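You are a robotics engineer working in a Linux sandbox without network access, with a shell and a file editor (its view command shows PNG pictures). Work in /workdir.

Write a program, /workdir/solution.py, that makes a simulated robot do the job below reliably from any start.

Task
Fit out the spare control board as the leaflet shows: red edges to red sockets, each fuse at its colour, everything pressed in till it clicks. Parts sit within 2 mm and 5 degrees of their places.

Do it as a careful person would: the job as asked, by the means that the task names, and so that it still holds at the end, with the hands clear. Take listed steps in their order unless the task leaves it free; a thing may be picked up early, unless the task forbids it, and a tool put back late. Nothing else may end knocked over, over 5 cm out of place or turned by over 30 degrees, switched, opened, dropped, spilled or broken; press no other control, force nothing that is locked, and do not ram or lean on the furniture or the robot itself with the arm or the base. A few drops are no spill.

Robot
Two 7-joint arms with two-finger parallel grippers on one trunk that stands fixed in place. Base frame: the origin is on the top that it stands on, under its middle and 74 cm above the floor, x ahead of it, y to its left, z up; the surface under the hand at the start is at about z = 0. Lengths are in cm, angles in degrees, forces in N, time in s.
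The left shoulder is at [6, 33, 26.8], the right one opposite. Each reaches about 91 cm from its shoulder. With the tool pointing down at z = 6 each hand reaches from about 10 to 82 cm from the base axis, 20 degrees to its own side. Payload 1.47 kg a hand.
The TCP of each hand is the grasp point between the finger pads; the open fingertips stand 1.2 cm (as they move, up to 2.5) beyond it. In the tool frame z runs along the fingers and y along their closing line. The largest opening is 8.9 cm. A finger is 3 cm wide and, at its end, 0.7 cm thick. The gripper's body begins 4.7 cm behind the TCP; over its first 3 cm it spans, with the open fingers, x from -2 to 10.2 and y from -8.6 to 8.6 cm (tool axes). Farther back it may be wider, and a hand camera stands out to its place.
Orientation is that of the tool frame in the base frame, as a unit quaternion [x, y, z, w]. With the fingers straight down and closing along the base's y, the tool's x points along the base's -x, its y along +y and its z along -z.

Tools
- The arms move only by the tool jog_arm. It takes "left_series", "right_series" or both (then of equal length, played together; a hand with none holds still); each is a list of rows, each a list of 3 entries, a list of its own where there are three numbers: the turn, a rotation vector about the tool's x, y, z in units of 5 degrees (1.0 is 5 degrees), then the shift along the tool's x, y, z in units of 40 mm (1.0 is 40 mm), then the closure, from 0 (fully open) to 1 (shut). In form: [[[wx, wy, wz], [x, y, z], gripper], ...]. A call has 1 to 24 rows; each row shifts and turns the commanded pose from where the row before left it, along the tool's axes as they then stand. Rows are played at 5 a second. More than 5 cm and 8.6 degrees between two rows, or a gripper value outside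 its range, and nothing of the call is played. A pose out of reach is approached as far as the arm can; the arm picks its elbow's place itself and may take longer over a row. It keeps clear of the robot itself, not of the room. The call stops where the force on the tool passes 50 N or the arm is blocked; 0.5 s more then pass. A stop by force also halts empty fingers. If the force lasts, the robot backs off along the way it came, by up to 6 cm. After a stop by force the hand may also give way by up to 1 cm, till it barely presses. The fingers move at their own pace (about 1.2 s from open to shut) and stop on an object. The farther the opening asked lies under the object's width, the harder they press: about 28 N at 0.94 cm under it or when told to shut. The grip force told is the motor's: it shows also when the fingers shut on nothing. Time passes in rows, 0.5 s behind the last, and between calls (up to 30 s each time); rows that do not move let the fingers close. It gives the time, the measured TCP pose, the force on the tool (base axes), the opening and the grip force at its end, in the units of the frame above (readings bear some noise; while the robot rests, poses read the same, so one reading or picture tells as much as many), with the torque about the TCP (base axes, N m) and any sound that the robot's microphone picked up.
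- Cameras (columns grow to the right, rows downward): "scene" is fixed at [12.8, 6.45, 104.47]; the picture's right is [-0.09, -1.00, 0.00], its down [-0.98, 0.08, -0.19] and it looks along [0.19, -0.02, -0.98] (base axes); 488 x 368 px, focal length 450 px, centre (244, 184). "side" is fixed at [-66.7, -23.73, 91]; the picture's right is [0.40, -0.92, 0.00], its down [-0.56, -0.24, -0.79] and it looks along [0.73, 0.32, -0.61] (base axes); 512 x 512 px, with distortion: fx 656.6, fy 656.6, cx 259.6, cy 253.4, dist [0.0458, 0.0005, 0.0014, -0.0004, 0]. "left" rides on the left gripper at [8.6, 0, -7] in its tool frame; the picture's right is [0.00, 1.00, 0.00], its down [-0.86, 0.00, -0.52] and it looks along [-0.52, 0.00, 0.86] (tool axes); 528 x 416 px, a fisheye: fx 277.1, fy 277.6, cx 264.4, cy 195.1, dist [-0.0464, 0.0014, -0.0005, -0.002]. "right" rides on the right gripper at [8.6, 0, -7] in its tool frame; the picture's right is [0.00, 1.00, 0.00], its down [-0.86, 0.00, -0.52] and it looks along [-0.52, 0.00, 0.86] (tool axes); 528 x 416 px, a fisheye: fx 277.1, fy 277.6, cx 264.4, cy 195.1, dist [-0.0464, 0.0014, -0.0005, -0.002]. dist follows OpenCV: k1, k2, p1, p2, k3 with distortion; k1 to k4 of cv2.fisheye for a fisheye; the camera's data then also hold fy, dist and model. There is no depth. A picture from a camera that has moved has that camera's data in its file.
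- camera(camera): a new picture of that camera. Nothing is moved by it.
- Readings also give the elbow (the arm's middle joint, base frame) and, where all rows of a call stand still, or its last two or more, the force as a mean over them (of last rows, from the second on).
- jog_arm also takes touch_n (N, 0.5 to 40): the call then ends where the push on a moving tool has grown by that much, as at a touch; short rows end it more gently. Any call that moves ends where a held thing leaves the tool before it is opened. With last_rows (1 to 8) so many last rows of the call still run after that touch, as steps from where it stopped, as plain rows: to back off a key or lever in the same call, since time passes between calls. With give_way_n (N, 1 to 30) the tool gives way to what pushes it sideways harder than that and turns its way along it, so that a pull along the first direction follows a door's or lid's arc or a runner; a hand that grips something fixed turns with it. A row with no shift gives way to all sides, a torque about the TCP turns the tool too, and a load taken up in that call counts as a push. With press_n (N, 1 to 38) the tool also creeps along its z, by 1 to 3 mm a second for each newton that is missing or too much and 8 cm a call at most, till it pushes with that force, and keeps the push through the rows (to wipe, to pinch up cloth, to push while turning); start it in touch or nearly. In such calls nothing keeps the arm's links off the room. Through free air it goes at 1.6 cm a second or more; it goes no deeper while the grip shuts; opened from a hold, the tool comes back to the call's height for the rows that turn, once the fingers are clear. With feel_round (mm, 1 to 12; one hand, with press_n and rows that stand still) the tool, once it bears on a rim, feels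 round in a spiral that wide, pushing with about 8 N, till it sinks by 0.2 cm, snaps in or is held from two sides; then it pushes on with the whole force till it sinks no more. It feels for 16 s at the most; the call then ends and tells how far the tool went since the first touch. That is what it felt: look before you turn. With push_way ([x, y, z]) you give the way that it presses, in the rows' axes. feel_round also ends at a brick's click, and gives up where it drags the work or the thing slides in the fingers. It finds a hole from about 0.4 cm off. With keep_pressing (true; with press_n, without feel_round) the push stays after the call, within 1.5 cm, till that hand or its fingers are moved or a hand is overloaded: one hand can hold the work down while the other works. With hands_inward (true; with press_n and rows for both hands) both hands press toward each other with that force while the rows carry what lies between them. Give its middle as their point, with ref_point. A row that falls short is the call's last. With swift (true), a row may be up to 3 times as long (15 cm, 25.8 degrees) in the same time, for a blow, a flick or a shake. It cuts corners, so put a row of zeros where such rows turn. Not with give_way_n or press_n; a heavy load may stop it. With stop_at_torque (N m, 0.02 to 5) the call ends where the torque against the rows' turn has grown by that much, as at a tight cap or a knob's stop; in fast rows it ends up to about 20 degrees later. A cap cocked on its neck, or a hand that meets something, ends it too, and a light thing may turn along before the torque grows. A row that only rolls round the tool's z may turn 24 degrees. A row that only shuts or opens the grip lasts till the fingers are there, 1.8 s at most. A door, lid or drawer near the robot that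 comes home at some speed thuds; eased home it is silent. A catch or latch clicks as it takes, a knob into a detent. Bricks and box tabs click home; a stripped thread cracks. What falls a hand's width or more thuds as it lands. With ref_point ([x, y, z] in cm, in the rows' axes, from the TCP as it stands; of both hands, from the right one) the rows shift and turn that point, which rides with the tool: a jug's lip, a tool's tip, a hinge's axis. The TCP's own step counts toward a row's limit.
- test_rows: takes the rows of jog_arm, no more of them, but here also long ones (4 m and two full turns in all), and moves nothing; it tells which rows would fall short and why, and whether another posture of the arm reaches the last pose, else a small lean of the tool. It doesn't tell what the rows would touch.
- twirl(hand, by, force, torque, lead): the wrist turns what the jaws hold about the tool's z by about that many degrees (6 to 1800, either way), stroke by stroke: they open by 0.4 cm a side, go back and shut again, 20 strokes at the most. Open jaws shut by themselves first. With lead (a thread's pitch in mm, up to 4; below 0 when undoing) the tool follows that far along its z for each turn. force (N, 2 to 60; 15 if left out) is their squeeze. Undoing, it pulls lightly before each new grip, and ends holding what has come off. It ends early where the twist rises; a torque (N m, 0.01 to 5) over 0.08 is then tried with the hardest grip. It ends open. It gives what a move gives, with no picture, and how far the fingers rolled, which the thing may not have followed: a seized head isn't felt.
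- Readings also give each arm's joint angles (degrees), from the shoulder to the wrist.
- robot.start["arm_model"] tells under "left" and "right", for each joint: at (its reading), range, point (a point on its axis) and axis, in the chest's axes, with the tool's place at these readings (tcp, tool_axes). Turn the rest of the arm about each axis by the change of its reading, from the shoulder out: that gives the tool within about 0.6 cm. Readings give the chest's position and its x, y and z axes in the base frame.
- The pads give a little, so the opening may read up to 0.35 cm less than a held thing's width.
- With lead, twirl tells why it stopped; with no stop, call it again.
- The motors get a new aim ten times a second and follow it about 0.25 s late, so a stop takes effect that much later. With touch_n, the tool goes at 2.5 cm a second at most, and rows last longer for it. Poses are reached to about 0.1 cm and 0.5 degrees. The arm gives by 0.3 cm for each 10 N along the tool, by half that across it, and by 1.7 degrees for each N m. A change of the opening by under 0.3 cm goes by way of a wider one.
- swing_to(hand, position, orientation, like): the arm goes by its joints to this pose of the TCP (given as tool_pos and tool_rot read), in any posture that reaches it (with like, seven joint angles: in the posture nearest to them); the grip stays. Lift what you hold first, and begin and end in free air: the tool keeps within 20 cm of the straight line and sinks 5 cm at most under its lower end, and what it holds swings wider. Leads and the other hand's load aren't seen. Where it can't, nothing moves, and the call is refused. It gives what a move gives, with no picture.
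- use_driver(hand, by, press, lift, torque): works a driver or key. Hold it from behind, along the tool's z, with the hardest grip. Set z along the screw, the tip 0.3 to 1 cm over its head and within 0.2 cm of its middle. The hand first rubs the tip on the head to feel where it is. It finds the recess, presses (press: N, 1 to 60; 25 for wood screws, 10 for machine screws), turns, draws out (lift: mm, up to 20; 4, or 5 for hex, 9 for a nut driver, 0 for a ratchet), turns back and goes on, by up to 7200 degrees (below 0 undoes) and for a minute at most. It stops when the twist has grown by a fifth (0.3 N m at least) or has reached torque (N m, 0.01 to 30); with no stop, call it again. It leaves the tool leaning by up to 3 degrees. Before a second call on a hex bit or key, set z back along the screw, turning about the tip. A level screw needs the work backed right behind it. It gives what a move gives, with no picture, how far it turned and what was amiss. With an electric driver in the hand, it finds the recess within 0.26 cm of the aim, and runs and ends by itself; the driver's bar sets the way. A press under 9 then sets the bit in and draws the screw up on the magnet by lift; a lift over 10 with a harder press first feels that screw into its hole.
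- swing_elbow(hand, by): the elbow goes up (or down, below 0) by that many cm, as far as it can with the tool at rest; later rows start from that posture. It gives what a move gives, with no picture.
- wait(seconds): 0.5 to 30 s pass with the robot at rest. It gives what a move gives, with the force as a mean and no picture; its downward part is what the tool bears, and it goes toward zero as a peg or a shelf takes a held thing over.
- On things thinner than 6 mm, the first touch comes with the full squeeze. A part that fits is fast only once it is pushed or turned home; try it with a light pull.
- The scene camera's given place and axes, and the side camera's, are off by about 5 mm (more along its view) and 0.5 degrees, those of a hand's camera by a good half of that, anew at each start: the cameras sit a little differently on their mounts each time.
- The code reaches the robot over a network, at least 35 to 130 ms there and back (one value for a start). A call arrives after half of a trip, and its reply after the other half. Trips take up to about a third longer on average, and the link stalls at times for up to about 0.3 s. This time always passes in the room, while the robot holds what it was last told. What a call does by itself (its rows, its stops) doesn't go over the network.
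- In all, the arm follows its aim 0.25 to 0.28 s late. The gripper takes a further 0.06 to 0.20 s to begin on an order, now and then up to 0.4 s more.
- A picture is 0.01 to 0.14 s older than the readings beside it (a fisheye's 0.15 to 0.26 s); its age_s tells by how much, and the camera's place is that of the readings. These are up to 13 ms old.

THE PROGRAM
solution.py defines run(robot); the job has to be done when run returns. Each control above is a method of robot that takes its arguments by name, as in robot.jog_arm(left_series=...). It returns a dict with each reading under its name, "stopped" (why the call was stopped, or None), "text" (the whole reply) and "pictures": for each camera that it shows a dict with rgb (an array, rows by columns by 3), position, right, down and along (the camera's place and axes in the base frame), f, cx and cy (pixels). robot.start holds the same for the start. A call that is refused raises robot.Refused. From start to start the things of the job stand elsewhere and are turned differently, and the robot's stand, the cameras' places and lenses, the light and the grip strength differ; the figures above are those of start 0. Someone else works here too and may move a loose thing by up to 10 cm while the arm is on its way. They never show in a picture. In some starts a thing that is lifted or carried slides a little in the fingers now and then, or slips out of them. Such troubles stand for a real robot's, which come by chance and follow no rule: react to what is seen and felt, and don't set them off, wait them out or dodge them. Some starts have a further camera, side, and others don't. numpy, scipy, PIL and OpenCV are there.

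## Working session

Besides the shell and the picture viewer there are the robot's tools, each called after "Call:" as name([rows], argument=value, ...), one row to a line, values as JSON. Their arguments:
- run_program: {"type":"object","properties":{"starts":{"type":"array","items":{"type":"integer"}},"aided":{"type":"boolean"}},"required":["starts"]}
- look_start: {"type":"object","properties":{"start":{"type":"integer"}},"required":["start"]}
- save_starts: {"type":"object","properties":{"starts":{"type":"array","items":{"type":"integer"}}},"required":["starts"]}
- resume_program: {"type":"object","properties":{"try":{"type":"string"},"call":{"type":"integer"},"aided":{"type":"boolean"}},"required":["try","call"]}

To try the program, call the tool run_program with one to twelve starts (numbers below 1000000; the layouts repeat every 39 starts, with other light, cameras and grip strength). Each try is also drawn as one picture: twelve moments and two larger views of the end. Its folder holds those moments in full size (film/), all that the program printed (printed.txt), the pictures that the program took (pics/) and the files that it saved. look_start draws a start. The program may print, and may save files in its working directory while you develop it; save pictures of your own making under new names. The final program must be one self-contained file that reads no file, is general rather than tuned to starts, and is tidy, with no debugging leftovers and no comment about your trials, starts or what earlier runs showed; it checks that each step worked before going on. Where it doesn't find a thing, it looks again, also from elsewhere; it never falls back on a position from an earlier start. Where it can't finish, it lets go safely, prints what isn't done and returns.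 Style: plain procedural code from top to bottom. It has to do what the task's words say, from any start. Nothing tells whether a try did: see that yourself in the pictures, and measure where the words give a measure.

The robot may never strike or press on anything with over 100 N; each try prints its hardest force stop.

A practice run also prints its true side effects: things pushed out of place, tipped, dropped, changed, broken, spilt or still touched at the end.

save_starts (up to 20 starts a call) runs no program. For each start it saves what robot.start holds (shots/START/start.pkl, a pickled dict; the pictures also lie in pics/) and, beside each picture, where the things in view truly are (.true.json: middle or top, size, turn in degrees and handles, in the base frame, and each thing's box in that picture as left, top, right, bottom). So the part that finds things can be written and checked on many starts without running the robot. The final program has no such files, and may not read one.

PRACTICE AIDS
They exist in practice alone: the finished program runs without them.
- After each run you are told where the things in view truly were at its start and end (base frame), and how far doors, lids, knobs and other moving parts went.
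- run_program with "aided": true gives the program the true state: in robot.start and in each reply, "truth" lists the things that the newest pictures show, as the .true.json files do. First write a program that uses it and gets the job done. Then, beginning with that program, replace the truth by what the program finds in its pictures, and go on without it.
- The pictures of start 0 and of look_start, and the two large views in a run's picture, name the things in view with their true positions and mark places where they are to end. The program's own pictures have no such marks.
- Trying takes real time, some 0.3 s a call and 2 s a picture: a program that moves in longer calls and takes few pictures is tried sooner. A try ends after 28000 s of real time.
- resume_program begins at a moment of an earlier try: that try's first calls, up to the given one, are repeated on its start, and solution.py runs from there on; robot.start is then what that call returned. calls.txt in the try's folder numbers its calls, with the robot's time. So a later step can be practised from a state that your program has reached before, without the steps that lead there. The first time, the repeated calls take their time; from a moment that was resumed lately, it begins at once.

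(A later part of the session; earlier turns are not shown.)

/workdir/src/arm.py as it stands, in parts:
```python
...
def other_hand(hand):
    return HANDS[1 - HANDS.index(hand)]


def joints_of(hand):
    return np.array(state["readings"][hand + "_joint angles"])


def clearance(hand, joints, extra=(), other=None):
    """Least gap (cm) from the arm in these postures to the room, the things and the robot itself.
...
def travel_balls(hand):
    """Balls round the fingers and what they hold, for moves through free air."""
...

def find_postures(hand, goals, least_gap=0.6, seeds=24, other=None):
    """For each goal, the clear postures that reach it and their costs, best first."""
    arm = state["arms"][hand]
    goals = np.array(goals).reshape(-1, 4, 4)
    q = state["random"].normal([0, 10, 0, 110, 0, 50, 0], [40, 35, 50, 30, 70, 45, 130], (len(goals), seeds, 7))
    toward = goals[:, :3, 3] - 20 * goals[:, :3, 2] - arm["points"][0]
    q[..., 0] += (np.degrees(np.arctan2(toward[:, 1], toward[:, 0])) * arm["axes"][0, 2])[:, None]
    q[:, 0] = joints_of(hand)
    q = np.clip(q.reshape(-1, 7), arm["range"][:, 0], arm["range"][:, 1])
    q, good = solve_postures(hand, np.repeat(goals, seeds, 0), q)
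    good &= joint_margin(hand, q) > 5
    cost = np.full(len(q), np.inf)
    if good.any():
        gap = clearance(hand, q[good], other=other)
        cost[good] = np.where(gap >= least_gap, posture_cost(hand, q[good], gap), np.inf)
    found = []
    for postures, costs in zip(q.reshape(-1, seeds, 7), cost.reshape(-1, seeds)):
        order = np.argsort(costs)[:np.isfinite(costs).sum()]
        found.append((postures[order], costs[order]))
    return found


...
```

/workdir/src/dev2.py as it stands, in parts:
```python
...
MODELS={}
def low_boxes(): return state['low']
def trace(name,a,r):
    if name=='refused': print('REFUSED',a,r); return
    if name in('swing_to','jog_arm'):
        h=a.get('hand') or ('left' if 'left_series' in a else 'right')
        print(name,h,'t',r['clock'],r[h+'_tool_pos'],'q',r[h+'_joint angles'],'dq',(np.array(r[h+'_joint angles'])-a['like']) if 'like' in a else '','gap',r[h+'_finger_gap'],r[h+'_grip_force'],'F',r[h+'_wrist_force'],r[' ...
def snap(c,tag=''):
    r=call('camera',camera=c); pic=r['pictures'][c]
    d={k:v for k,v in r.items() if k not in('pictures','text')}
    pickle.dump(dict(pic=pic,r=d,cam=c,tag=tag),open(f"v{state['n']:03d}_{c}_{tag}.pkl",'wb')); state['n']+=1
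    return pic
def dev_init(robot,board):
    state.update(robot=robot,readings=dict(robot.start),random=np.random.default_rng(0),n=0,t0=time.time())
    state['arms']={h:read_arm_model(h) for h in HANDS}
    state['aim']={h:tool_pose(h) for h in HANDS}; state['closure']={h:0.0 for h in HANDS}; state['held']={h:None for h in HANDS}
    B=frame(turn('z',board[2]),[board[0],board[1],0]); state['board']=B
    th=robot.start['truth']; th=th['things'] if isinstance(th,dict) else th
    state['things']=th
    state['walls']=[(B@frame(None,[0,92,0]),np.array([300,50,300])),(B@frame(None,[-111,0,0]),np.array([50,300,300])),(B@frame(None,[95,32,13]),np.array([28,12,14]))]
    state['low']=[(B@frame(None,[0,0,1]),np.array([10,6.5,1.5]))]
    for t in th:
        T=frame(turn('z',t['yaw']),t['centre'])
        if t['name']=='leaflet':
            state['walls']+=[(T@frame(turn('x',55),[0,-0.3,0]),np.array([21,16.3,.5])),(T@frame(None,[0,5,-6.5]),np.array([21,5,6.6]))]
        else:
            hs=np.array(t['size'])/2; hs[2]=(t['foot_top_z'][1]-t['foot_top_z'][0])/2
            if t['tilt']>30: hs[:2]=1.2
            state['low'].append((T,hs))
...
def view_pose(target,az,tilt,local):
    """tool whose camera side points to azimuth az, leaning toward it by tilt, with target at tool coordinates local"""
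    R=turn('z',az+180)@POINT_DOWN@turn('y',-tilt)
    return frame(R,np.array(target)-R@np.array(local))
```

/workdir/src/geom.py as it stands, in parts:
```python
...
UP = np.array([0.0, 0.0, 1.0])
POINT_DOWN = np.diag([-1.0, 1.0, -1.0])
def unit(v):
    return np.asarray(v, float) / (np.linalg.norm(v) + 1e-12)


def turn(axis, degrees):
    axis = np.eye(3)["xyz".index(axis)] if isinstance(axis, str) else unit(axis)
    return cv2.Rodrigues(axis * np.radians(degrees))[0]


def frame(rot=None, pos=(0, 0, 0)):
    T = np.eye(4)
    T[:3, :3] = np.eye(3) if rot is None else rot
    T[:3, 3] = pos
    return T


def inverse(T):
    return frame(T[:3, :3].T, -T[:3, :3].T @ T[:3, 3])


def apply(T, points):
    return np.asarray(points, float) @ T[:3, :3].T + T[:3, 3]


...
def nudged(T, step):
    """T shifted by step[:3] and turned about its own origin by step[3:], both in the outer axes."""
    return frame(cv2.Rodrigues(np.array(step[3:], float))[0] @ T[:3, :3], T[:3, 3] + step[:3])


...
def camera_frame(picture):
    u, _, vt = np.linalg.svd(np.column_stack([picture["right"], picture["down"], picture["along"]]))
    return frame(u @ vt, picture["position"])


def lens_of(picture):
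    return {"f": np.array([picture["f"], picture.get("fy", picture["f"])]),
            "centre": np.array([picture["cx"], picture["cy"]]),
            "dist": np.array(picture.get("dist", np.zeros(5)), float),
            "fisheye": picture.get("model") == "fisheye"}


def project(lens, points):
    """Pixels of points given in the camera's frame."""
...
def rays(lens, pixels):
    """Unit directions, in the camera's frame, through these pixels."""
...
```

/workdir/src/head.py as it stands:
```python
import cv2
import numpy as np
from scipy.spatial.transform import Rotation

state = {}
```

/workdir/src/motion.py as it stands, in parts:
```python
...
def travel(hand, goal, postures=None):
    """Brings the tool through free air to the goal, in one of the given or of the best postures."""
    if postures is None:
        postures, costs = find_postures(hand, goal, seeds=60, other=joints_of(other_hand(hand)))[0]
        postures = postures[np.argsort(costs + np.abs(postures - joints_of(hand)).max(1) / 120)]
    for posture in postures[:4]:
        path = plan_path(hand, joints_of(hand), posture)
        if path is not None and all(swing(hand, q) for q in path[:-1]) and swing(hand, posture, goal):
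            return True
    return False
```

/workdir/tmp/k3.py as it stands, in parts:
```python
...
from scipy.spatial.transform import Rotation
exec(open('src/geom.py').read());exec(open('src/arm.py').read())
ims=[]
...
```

View /workdir/tmp/a.png

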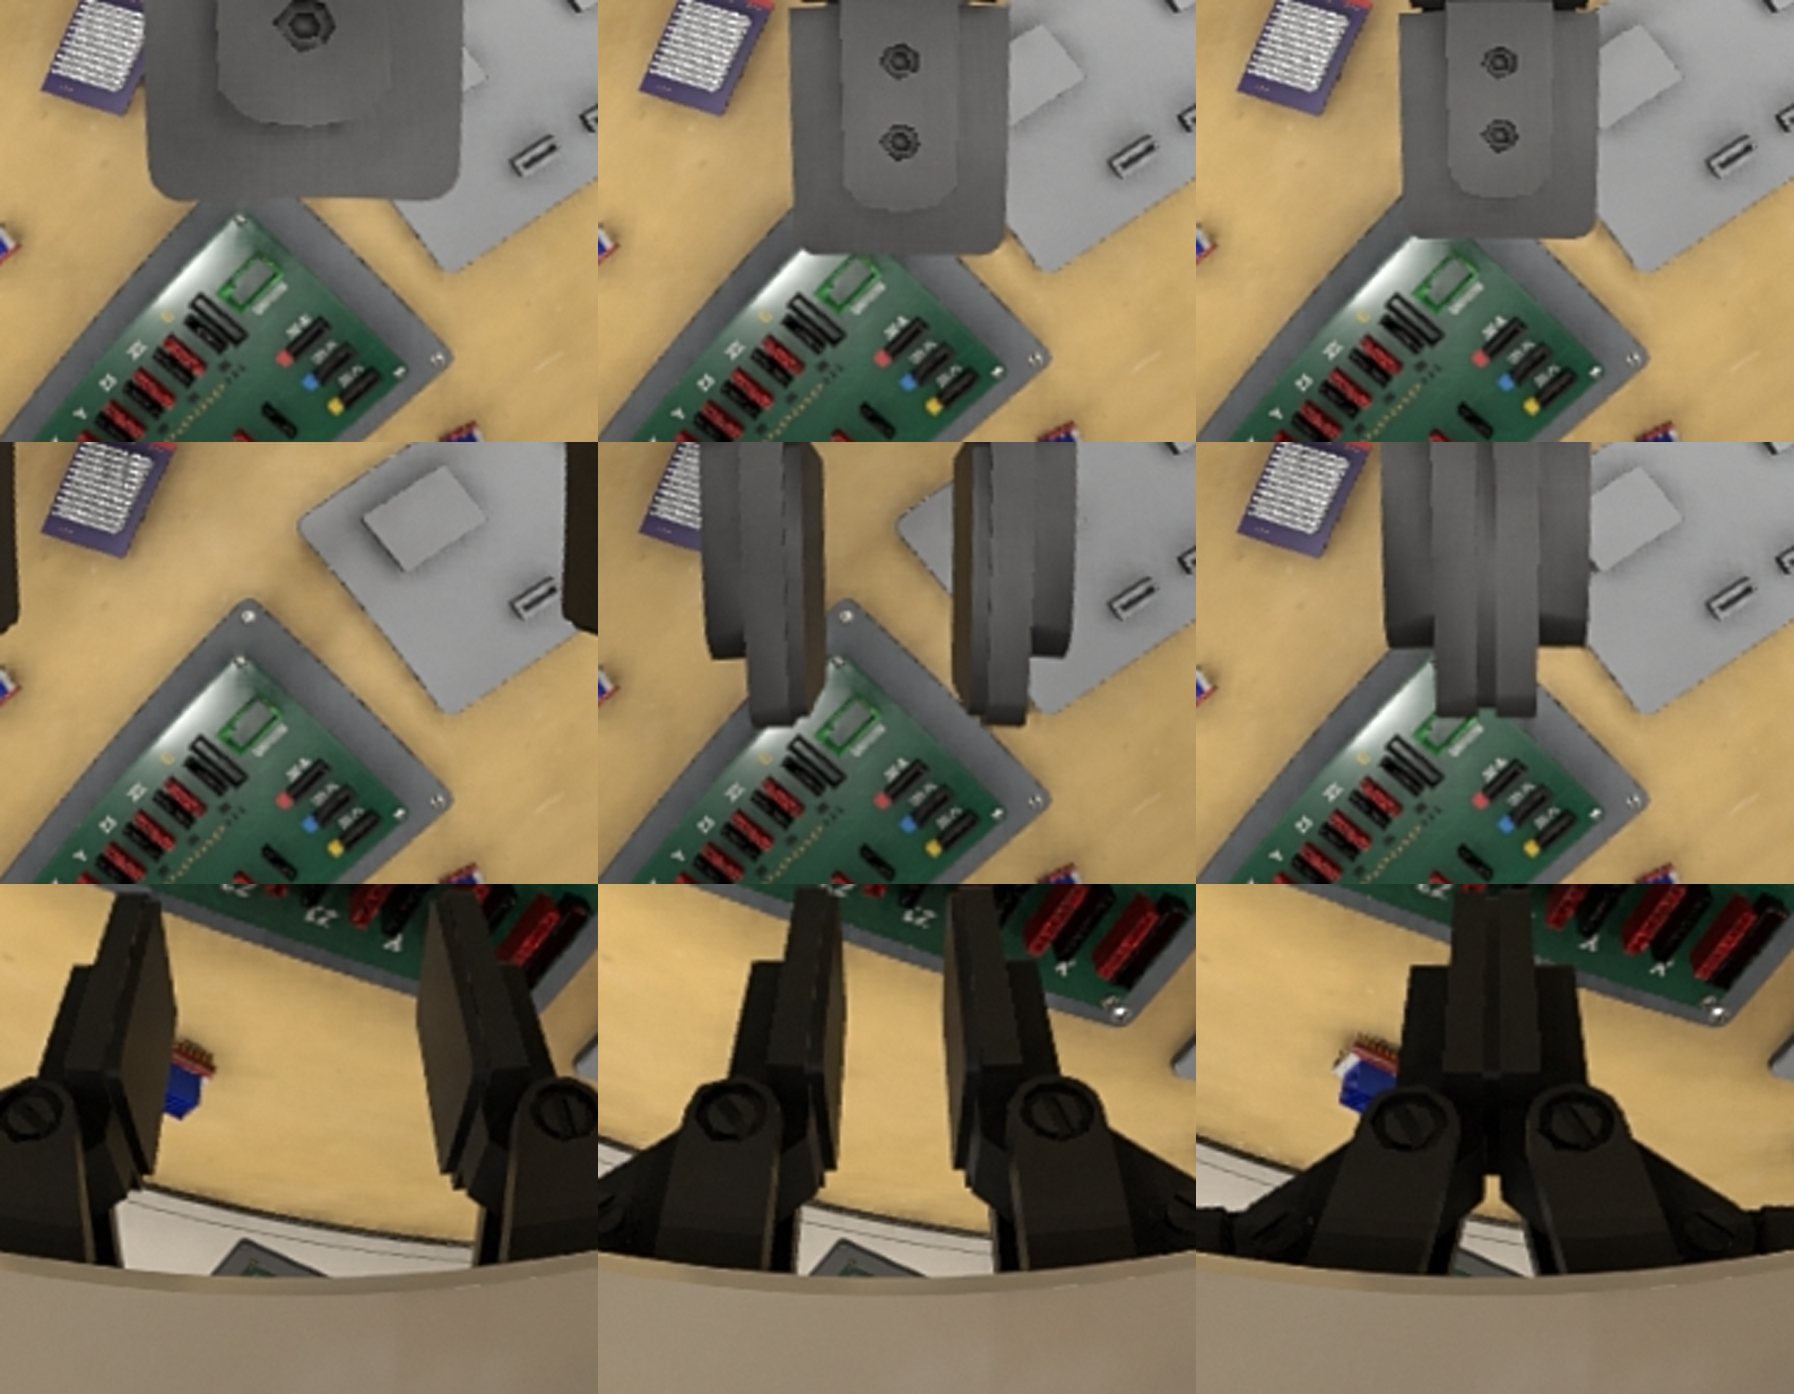

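```bash
cd /workdir; python3 - <<'E'
s=open('src/arm.py').read()
s=s.replace("def find_postures(hand, goals, least_gap=0.6, seeds=24, other=None):","def find_postures(hand, goals, extra=(), other=None, least_gap=0.6, seeds=24):")
s=s.replace("gap = clearance(hand, q[good], other=other)","gap = clearance(hand, q[good], extra, other)")
open('src/arm.py','w').write(s)
s=open('src/motion.py').read()
s=s.replace("find_postures(hand, goal, seeds=60, other=joints_of(other_hand(hand)))[0]","find_postures(hand, goal, travel_balls(hand), joints_of(other_hand(hand)), 0.2, 60)[0]")
open('src/motion.py','w').write(s)
s=open('src/dev2.py').read()
s=s.replace("def low_boxes()","def log(*a):\n    with open('log.txt','a') as f: print(*a,file=f)\ndef low_boxes()").replace("print('REFUSED'","log('REFUSED'").replace("print(name,h,","log(name,h,")
s=s.replace("state['things']=th","th=pickle.loads(TRUTH)[START] if 0 else th\n    state['things']=th")
open('src/dev2.py','w').write(s)
E
cat > src/e4.py <<'E'
def run(robot):
    dev_init(robot,(34.3,16.6,-135))
    park={'right':frame(POINT_DOWN,[22,-28,30]),'left':frame(POINT_DOWN,[30,50,30])}
    travel('right',park['right'])
    th=state['things']
    def at(x,y): return min(th,key=lambda t:np.hypot(t['centre'][0]-x,t['centre'][1]-y))
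    def tour(h,t,tag,views):
        n=0
        for az,tilt,loc in views:
            for k in range(3):
                T=view_pose(np.array(t['centre'])+UP*k*0.8,t['yaw']+az,tilt,loc)
                if travel(h,T): snap(h,tag); n+=1; break
        print(tag,n,len(views))
    near=[(0,45,(6.4,0,.7)),(45,20,(6.8,0,.5)),(90,45,(6.4,0,.7)),(135,0,(7,0,3.2)),(180,45,(6.4,0,.7)),(225,20,(6.8,0,.5)),(270,45,(6.4,0,.7)),(315,55,(6.5,0,3))]
    far=[(a,t,(l[0]-1,0,l[2]+3)) for a,t,l in near]
    b=dict(centre=[34.3,16.6,1.5],yaw=-135)
    tour('left',b,'board',[(a,t,(5,0,6)) for a,t in ((0,0),(45,25),(90,0),(135,25),(180,0),(225,25),(270,0),(315,25))])
    for X,Y in((-5,2.5),(0,2.5),(5,2.5),(5,-2.5),(0,-2.5),(-5,-2.5)):
        tour('left',dict(centre=apply(state['board'],[X,Y,1.6]),yaw=-135),'board',[(180,20,(6.8,0,.8)),(-60,10,(6.8,0,2))])
    tour('left',at(39.4,32.9),'driver',near)
    tour('left',at(56,22),'extruder',near[::2])
    tour('left',at(30.7,37),'fan',far)
    tour('left',at(51,30),'dholder',[(a,10,(4,0,8)) for a in(0,90,180,270)])
    tour('left',at(37.6,-.4),'host',near)
    tour('left',at(29.8,-5.8),'terminal',near)
    travel('left',park['left'])
    tour('right',at(20,26),'radio',near)
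    tour('right',at(20,.9),'mholder',[(a,10,(4,0,8)) for a in(0,90,180,270)])
    tour('right',at(24,-18),'fuse',near)
    tour('right',at(22,-5),'fusey',near[1::2])
E
cat src/head.py src/geom.py src/arm.py src/motion.py src/dev2.py src/e4.py > solution.py
```

```text
(no output)
```

Call:
run_program(starts=[0], aided=true)

```text
start 0: the program ran to its end; ended at 299 s after 229 calls; force stops 0; side effects: none; picture: runs/006_start0/film.png
truly, at the start (base frame, cm): axis driver middle [43.5, 8.3, 1.1], turned -58.0 degrees; axis driver middle [45.8, 23.6, 1.7], turned 96.0 degrees; axis driver middle [39.4, 32.9, 1.1], turned -125.0 degrees; axis driver middle [22.0, 18.4, 1.1], turned 117.0 degrees; extruder driver middle [56.2, 22.2, 1.1], turned -82.0 degrees; blade fuse middle [23.9, -17.9, 0.3], turned -15.0 degrees; blade fuse middle [20.1, -19.7, 0.3], turned -130.0 degrees; blade fuse middle [21.9, -5.1, 0.7], turned 121.0 degrees; host module middle [37.6, -0.4, 1.0], turned 65.0 degrees; radio module middle [19.8, 25.8, 0.7], turned 1.0 degrees; terminal block middle [29.8, -5.8, 1.1], turned -139.0 degrees; fan bridge middle [30.7, 37.0, 2.0], turned -116.0 degrees; driver holder middle [51.3, 30.1, 0.7], turned -135.0 degrees; leaflet middle [56.1, -5.2, 13.3], turned -135.0 degrees; module holder middle [20.0, 0.9, 0.7], turned -142.0 degrees
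truly, at the end (base frame, cm): axis driver middle [43.5, 8.3, 1.1], turned -58.0 degrees; axis driver middle [45.8, 23.6, 1.7], turned 96.0 degrees; axis driver middle [39.4, 32.9, 1.1], turned -125.0 degrees; axis driver middle [22.0, 18.4, 1.1], turned 117.0 degrees; extruder driver middle [56.2, 22.2, 1.1], turned -82.0 degrees; blade fuse middle [23.9, -17.9, 0.3], turned -15.0 degrees; blade fuse middle [20.1, -19.7, 0.3], turned -130.0 degrees; blade fuse middle [21.9, -5.1, 0.7], turned 121.0 degrees; host module middle [37.6, -0.4, 1.0], turned 65.0 degrees; radio module middle [19.8, 25.8, 0.7], turned 1.0 degrees; terminal block middle [29.8, -5.8, 1.1], turned -139.0 degrees; fan bridge middle [30.7, 37.0, 2.0], turned -116.0 degrees; module holder middle [20.0, 0.9, 0.7], turned -142.0 degrees; leaflet middle [56.1, -5.2, 13.3], turned -135.0 degrees; driver holder middle [51.3, 30.1, 0.7], turned -135.0 degrees; guide wheel middle [-11.7, -30.8, 0.5], turned -135.0 degrees
board 8 8
board 2 2
board 2 2
board 2 2
board 2 2
board 2 2
board 2 2
driver 5 8
extruder 4 4
fan 7 8
dholder 4 4
host 3 8
terminal 7 8
radio 2 8
mholder 4 4
fuse 6 8
fusey 4 4
```

```bash
cd /workdir; grep -E "REFUSED|stopped" runs/006*/log.txt | cut -c1-260; tail -1 runs/006*/log.txt
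```

```text
REFUSED [63.9  51.55  3.25 75.15 38.38 78.57 48.84] it found no way there; nothing moved
REFUSED [63.49 51.56  3.87 75.19 37.93 78.37 49.04] it found no way there; nothing moved
REFUSED [64.97 51.53  1.62 75.04 39.53 79.08 48.32] it found no way there; nothing moved
REFUSED [60.69 51.73  8.12 75.45 34.86 77.1  50.45] it found no way there; nothing moved
REFUSED [62.88 50.78  4.73 75.32 37.27 78.7  49.75] it found no way there; nothing moved
REFUSED [65.15 50.74  1.27 75.09 39.69 79.77 48.66] it found no way there; nothing moved
REFUSED [66.39 50.76 -0.62 74.97 41.   80.38 48.08] it found no way there; nothing moved
REFUSED [60.87 50.91  7.78 75.5  35.1  77.8  50.76] it found no way there; nothing moved
REFUSED [63.73 49.98  3.37 75.26 38.16 79.71 49.76] it found no way there; nothing moved
REFUSED [63.18 50.    4.21 75.31 37.58 79.46 50.03] it found no way there; nothing moved
REFUSED [61.14 50.11  7.3  75.5  35.43 78.55 51.03] it found no way there; nothing moved
REFUSED [66.96 50.01 -1.58 74.95 41.54 81.26 48.25] it found no way there; nothing moved
REFUSED [  74.62   40.41  -10.36  113.15  -53.76  -27.43 -142.41] it found no way there; nothing moved
REFUSED [  73.52   40.21   -8.91  113.51  -52.74  -26.91 -144.03] it found no way there; nothing moved
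REFUSED [  80.79   41.83  -18.36  111.42  -57.9   -30.58 -134.6 ] it found no way there; nothing moved
REFUSED [  85.08   43.2   -23.94  110.33  -59.8   -33.04 -129.86] it found no way there; nothing moved
REFUSED [  69.74   38.61   -4.26  114.49  -51.63  -24.63 -147.09] it found no way there; nothing moved
REFUSED [  72.57   39.     -7.99  113.56  -54.54  -25.89 -142.73] it found no way there; nothing moved
REFUSED [  73.89   39.21   -9.71  113.14  -55.72  -26.51 -140.86] it found no way there; nothing moved
REFUSED [  75.57   39.52  -11.89  112.64  -57.05  -27.32 -138.61] it found no way there; nothing moved
REFUSED [  74.48   38.3   -10.8   112.59  -59.09  -26.24 -137.17] it found no way there; nothing moved
REFUSED [  74.55   38.3   -10.87  112.59  -59.09  -26.27 -137.13] it found no way there; nothing moved
REFUSED [  80.66   39.68  -18.7   110.94  -62.64  -29.45 -130.14] it found no way there; nothing moved
REFUSED [  64.65   37.11    2.22  116.01  -47.95  -21.95 -153.07] it found no way there; nothing moved
swing_to right t 298.5 [21.65, -6.28, 7.73] q [64.4, 29.0, 2.0, 112.2, -8.7, 93.6, -5.3] dq [-1.88  0.21  2.1  -0.27 -0.7   0.29  0.87] gap 8.89 0.2 F [0.3, -0.1, 0.3]   real 342
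```

```bash
cd /workdir; cat > tmp/crop.py <<'E'
import sys,glob,pickle,numpy as np,cv2
from scipy.spatial.transform import Rotation
exec(open('/workdir/src/geom.py').read())
def crop(f,target,half,size):
    p=pickle.load(open(f,'rb'))['pic']; C=camera_frame(p); L=lens_of(p)
    z=unit(np.array(target)-C[:3,3]); d=np.linalg.norm(np.array(target)-C[:3,3]); y=unit(-UP+z*z[2]) if z[2]>-.97 else -C[:3,1]; y=unit(y-z*(y@z)); x=np.cross(y,z)
    a=np.linspace(-half,half,size); X,Y=np.meshgrid(a,a)
    P=np.array(target)+X[...,None]*x+Y[...,None]*y
    u=project(L,apply(inverse(C),P)).astype(np.float32)
    im=cv2.remap(p['rgb'][:,:,::-1],u[...,0],u[...,1],cv2.INTER_CUBIC)
    return (255*(im/255.)**0.8).astype(np.uint8)
def sheet(ims,cols,out):
    while len(ims)%cols: ims.append(ims[0]*0)
    cv2.imwrite(out,np.vstack([np.hstack(ims[i:i+cols]) for i in range(0,len(ims),cols)]))
if __name__=='__main__':
    R='runs/006_start0/'
    ims=[crop(f,t,h,330) for tag,t,h in(('driver',(39.4,32.9,1.1),2),('extruder',(56.2,22.2,1.1),2),('terminal',(29.8,-5.8,1.1),2),('radio',(19.8,25.8,.7),2.4),('fuse',(23.9,-17.9,.3),1.8)) for f in sorted(glob.glob(R+f'*_{tag}.pkl'))]
    sheet(ims,6,'tmp/a.png')
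    ims=[crop(f,t,h,490) for tag,t,h in(('fan',(30.7,37,2),7),('host',(37.6,-.4,1),4.2)) for f in sorted(glob.glob(R+f'*_{tag}.pkl'))]
    ims+=[crop(sorted(glob.glob(R+f'*_{tag}.pkl'))[1],t,10,490) for tag,t in(('mholder',(20,.9,.7)),('dholder',(51.3,30.1,.7)))]
    sheet(ims,4,'tmp/b.png')
E
python3 tmp/crop.py
```

```text
(no output)
```

View /workdir/tmp/a.png

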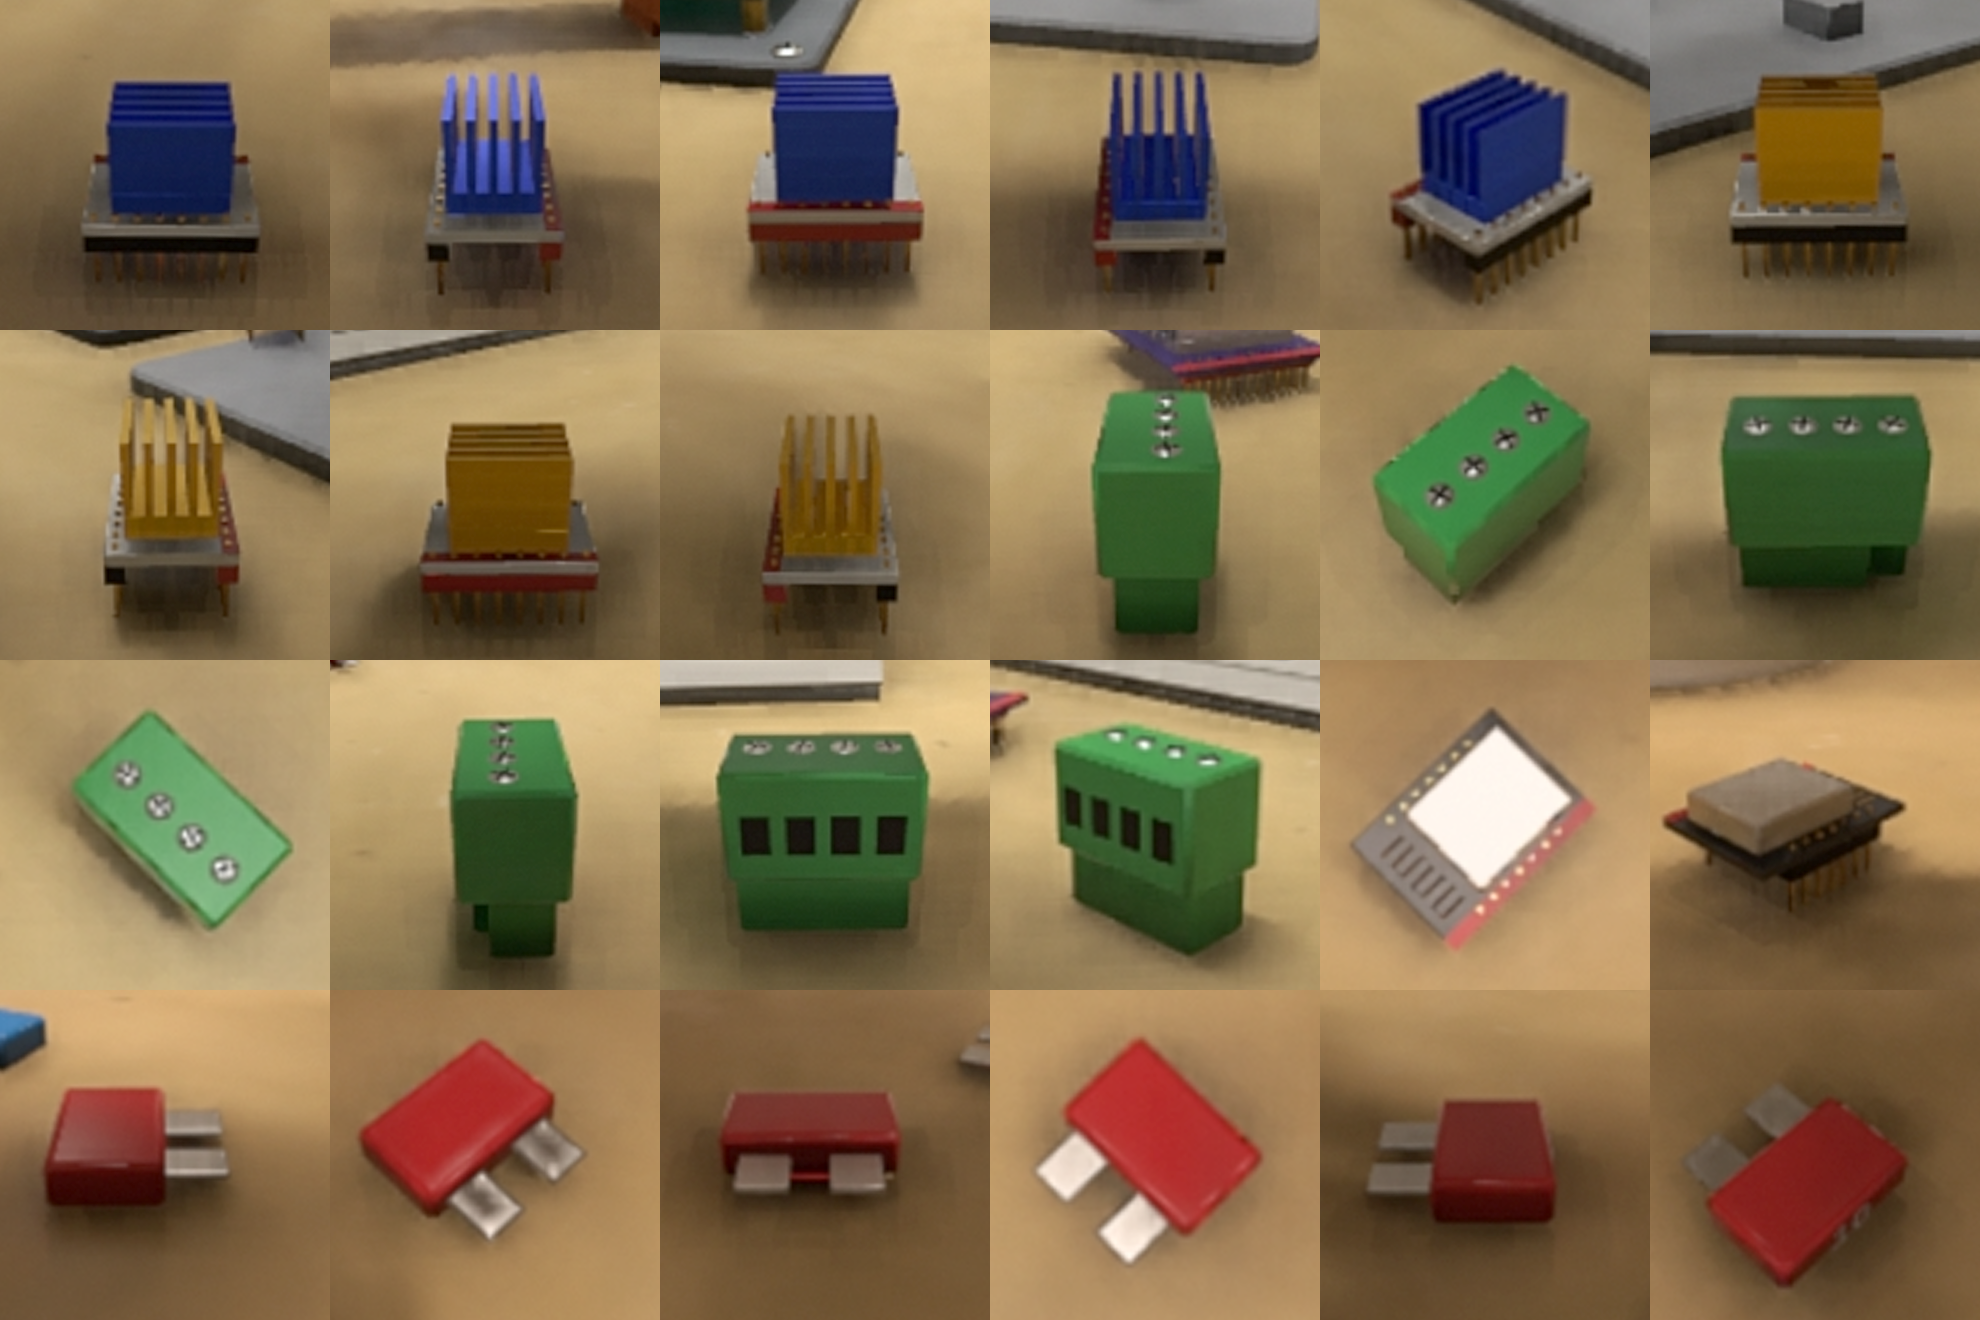

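View /workdir/tmp/b.png

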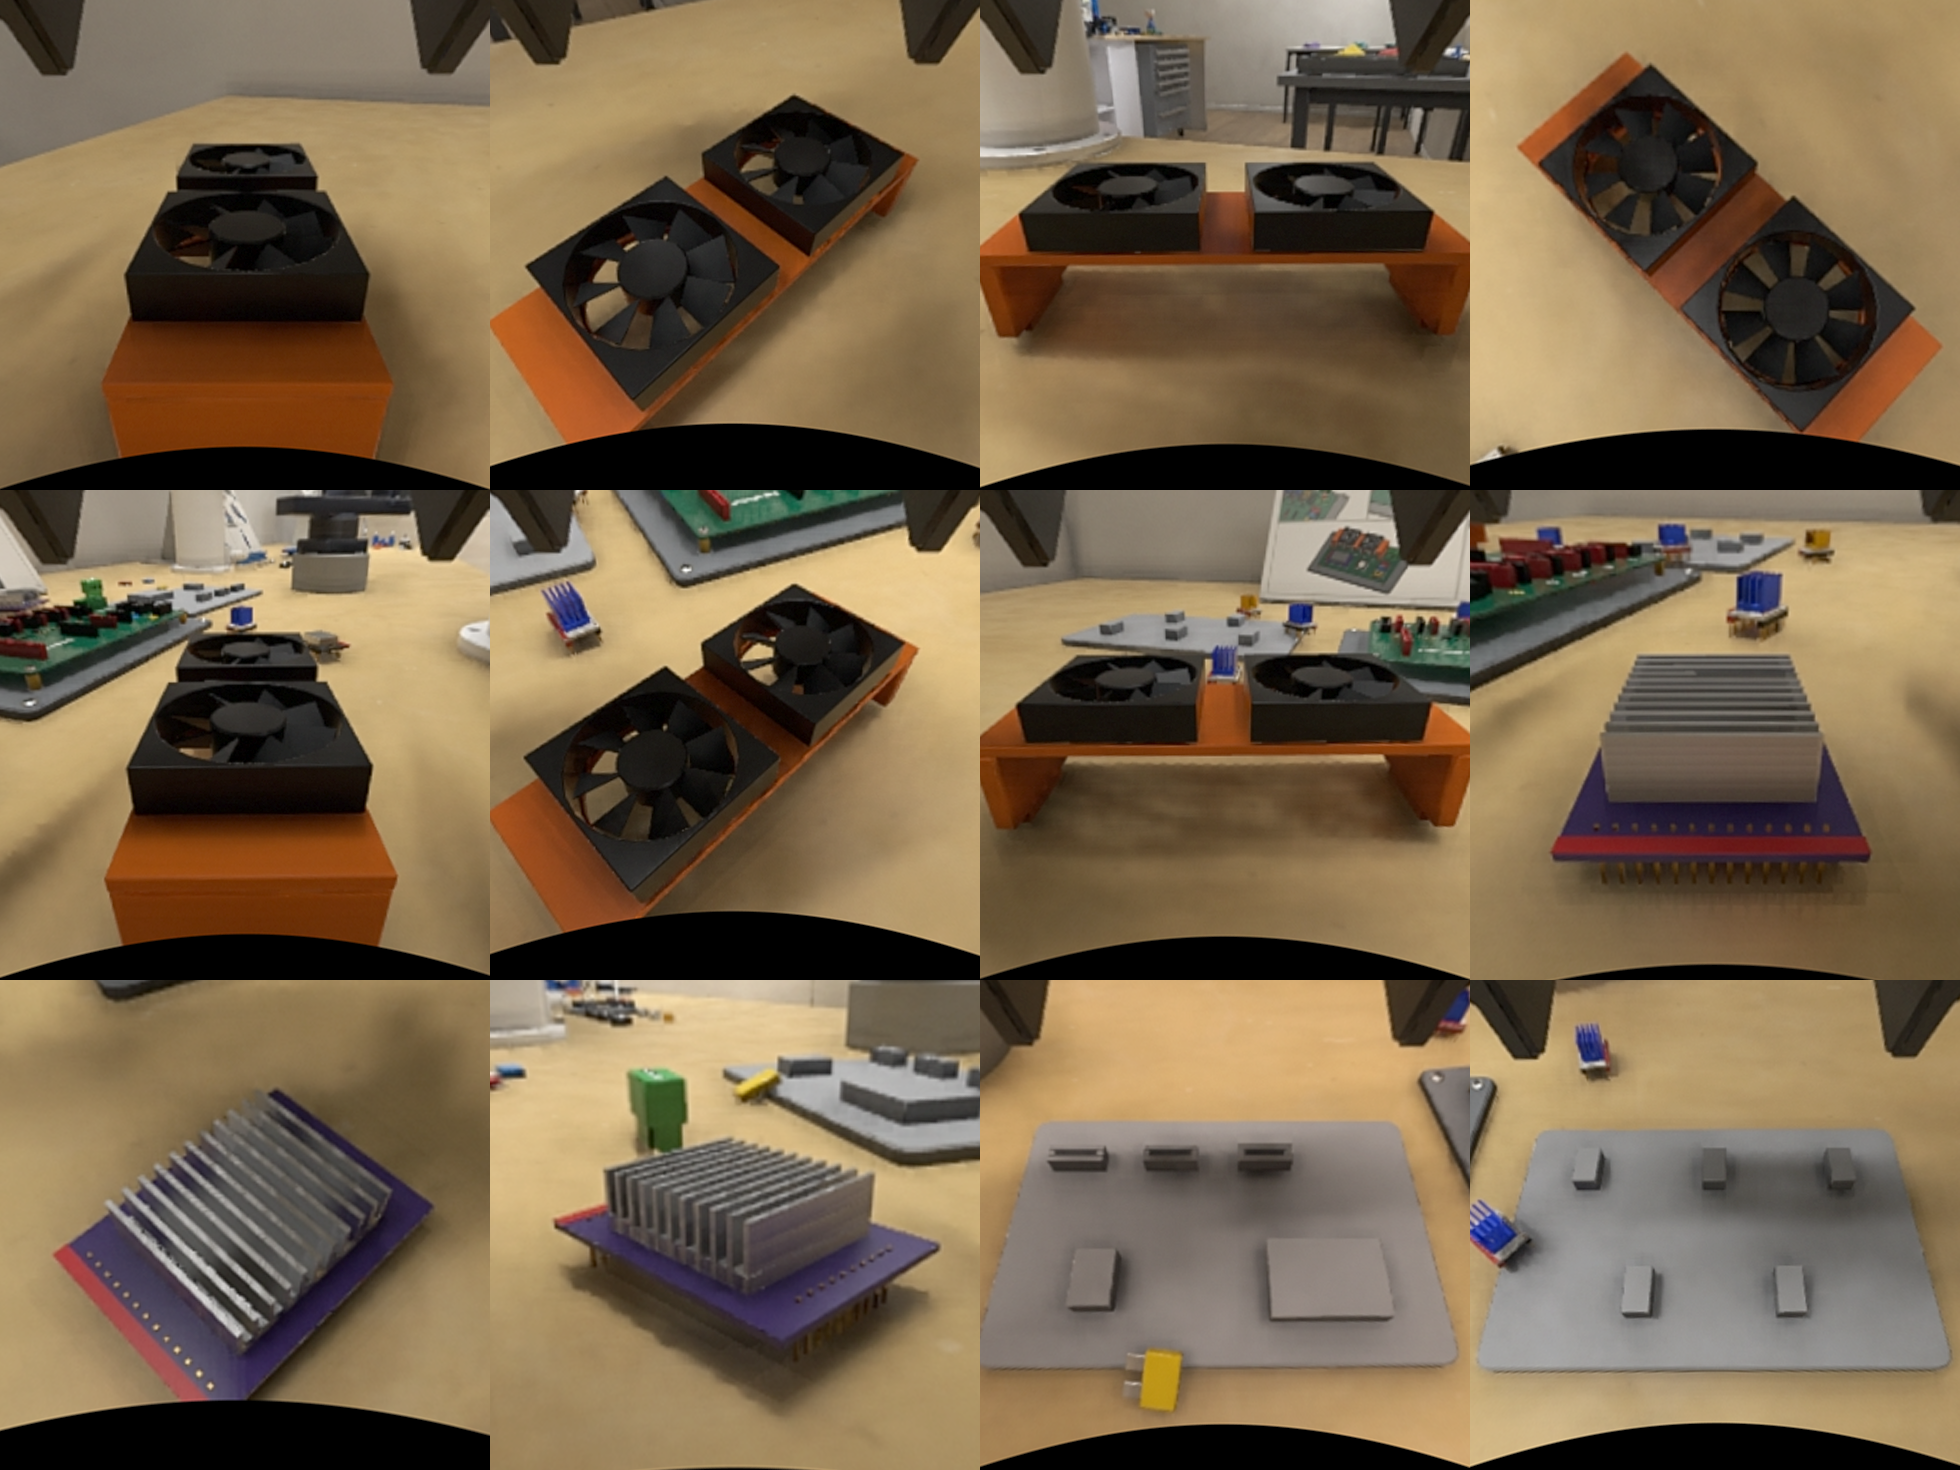

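```bash
cd /workdir
cat > tmp/o1.py <<'E'
import sys,glob,pickle,numpy as np,cv2
from scipy.spatial.transform import Rotation
exec(open('/workdir/src/geom.py').read())
from scipy.optimize import least_squares
fs=sorted(glob.glob('runs/006_start0/*_board.pkl'))
V=[pickle.load(open(f,'rb')) for f in fs]
B=frame(turn('z',-135),[34.3,16.6,0])
def ortho(v,z,M=np.eye(4),res=.02,lim=(10.5,7)):
    p=v['pic'];X,Y=np.meshgrid(np.arange(-lim[0],lim[0],res),np.arange(lim[1],-lim[1],-res))
    u=project(lens_of(p),apply(inverse(camera_frame(p)@M)@B,np.dstack([X,Y,0*X+z]))).astype(np.float32)
    return cv2.remap(p['rgb'][:,:,::-1],u[...,0],u[...,1],cv2.INTER_CUBIC)
# feature based estimate of the mount error and the board's height
sift=cv2.SIFT_create(); res=.03; K=[]
for v in V:
    im=ortho(v,1.2,res=res); k,d=sift.detectAndCompute(im,None)
    P=np.array([[-10.5+q.pt[0]*res,7-q.pt[1]*res,1.2] for q in k])
    K.append((P,d,project(lens_of(v['pic']),apply(inverse(camera_frame(v['pic']))@B,P))))
M=[]
for i in range(len(V)):
    for j in range(i):
        for m,n in cv2.BFMatcher().knnMatch(K[i][1],K[j][1],k=2):
            if m.distance<.7*n.distance and np.linalg.norm(K[i][0][m.queryIdx]-K[j][0][m.trainIdx])<1.0:
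                M.append((i,j,rays(lens_of(V[i]['pic']),K[i][2][m.queryIdx]),rays(lens_of(V[j]['pic']),K[j][2][m.trainIdx])))
I=np.array([m[0] for m in M]);J=np.array([m[1] for m in M]);A=np.array([m[2] for m in M]);Bv=np.array([m[3] for m in M])
C=np.array([camera_frame(v['pic']) for v in V])
def tri(x):
    Cc=C@nudged(np.eye(4),x); a=np.einsum('nij,nj->ni',Cc[I,:3,:3],A); b=np.einsum('nij,nj->ni',Cc[J,:3,:3],Bv)
    o=Cc[J,:3,3]-Cc[I,:3,3]; n=np.cross(a,b); nn=np.linalg.norm(n,axis=1)
    t=(np.cross(o,b)*n).sum(1)/nn**2
    return (o*n).sum(1)/nn,Cc[I,:3,3]+a*t[:,None],nn
r=least_squares(lambda x:tri(x)[0],np.zeros(6),loss='cauchy',f_scale=.02)
e,P,nn=tri(r.x); print(len(M),r.x[:3],np.degrees(r.x[3:]),np.median(abs(e)),np.median(abs(tri(np.zeros(6))[0])))
h,b=np.histogram(P[(abs(e)<.03)&(nn>.3),2],np.arange(0,2.6,.05)); print([(round(x,2),int(y)) for x,y in zip(b,h) if y>15])
np.save('tmp/mountL0.npy',r.x)
Mx=nudged(np.eye(4),r.x)
def best(z):
    X,Y=np.meshgrid(np.arange(-10.5,10.5,.0125),np.arange(7,-7,-.0125)); out=np.zeros(X.shape+(3,),np.uint8); bs=np.full(X.shape,1e9)
    for v in V:
        c=apply(inverse(B),(camera_frame(v['pic'])@Mx)[:3,3]); im=ortho(v,z,Mx,.0125)
        s=np.hypot(X-c[0],Y-c[1])+c[2]*.5+100*(im.sum(2)==0); m=s<bs; out[m]=im[m]; bs[m]=s[m]
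    for x in range(-10,11):
        for y in range(-6,7): cv2.circle(out,(int((x+10.5)*80),int((7-y)*80)),2,(255,255,0) if x and y else (255,0,255),-1)
    return (255*(out/255.)**.7).astype(np.uint8)
cv2.imwrite('tmp/a.png',best(float(sys.argv[1])))
E
python3 tmp/o1.py 2.0
```

```text
4053 [-0.01919974 -0.02216527 -0.01505697] [-0.48181293  0.14146542  0.60275346] 0.0399079085868788 0.08551962429425199
[(np.float64(1.2), 28), (np.float64(1.25), 88), (np.float64(1.3), 164), (np.float64(1.35), 165), (np.float64(1.4), 286), (np.float64(1.45), 264), (np.float64(1.5), 164), (np.float64(1.55), 76), (np.float64(1.6), 20)]
```

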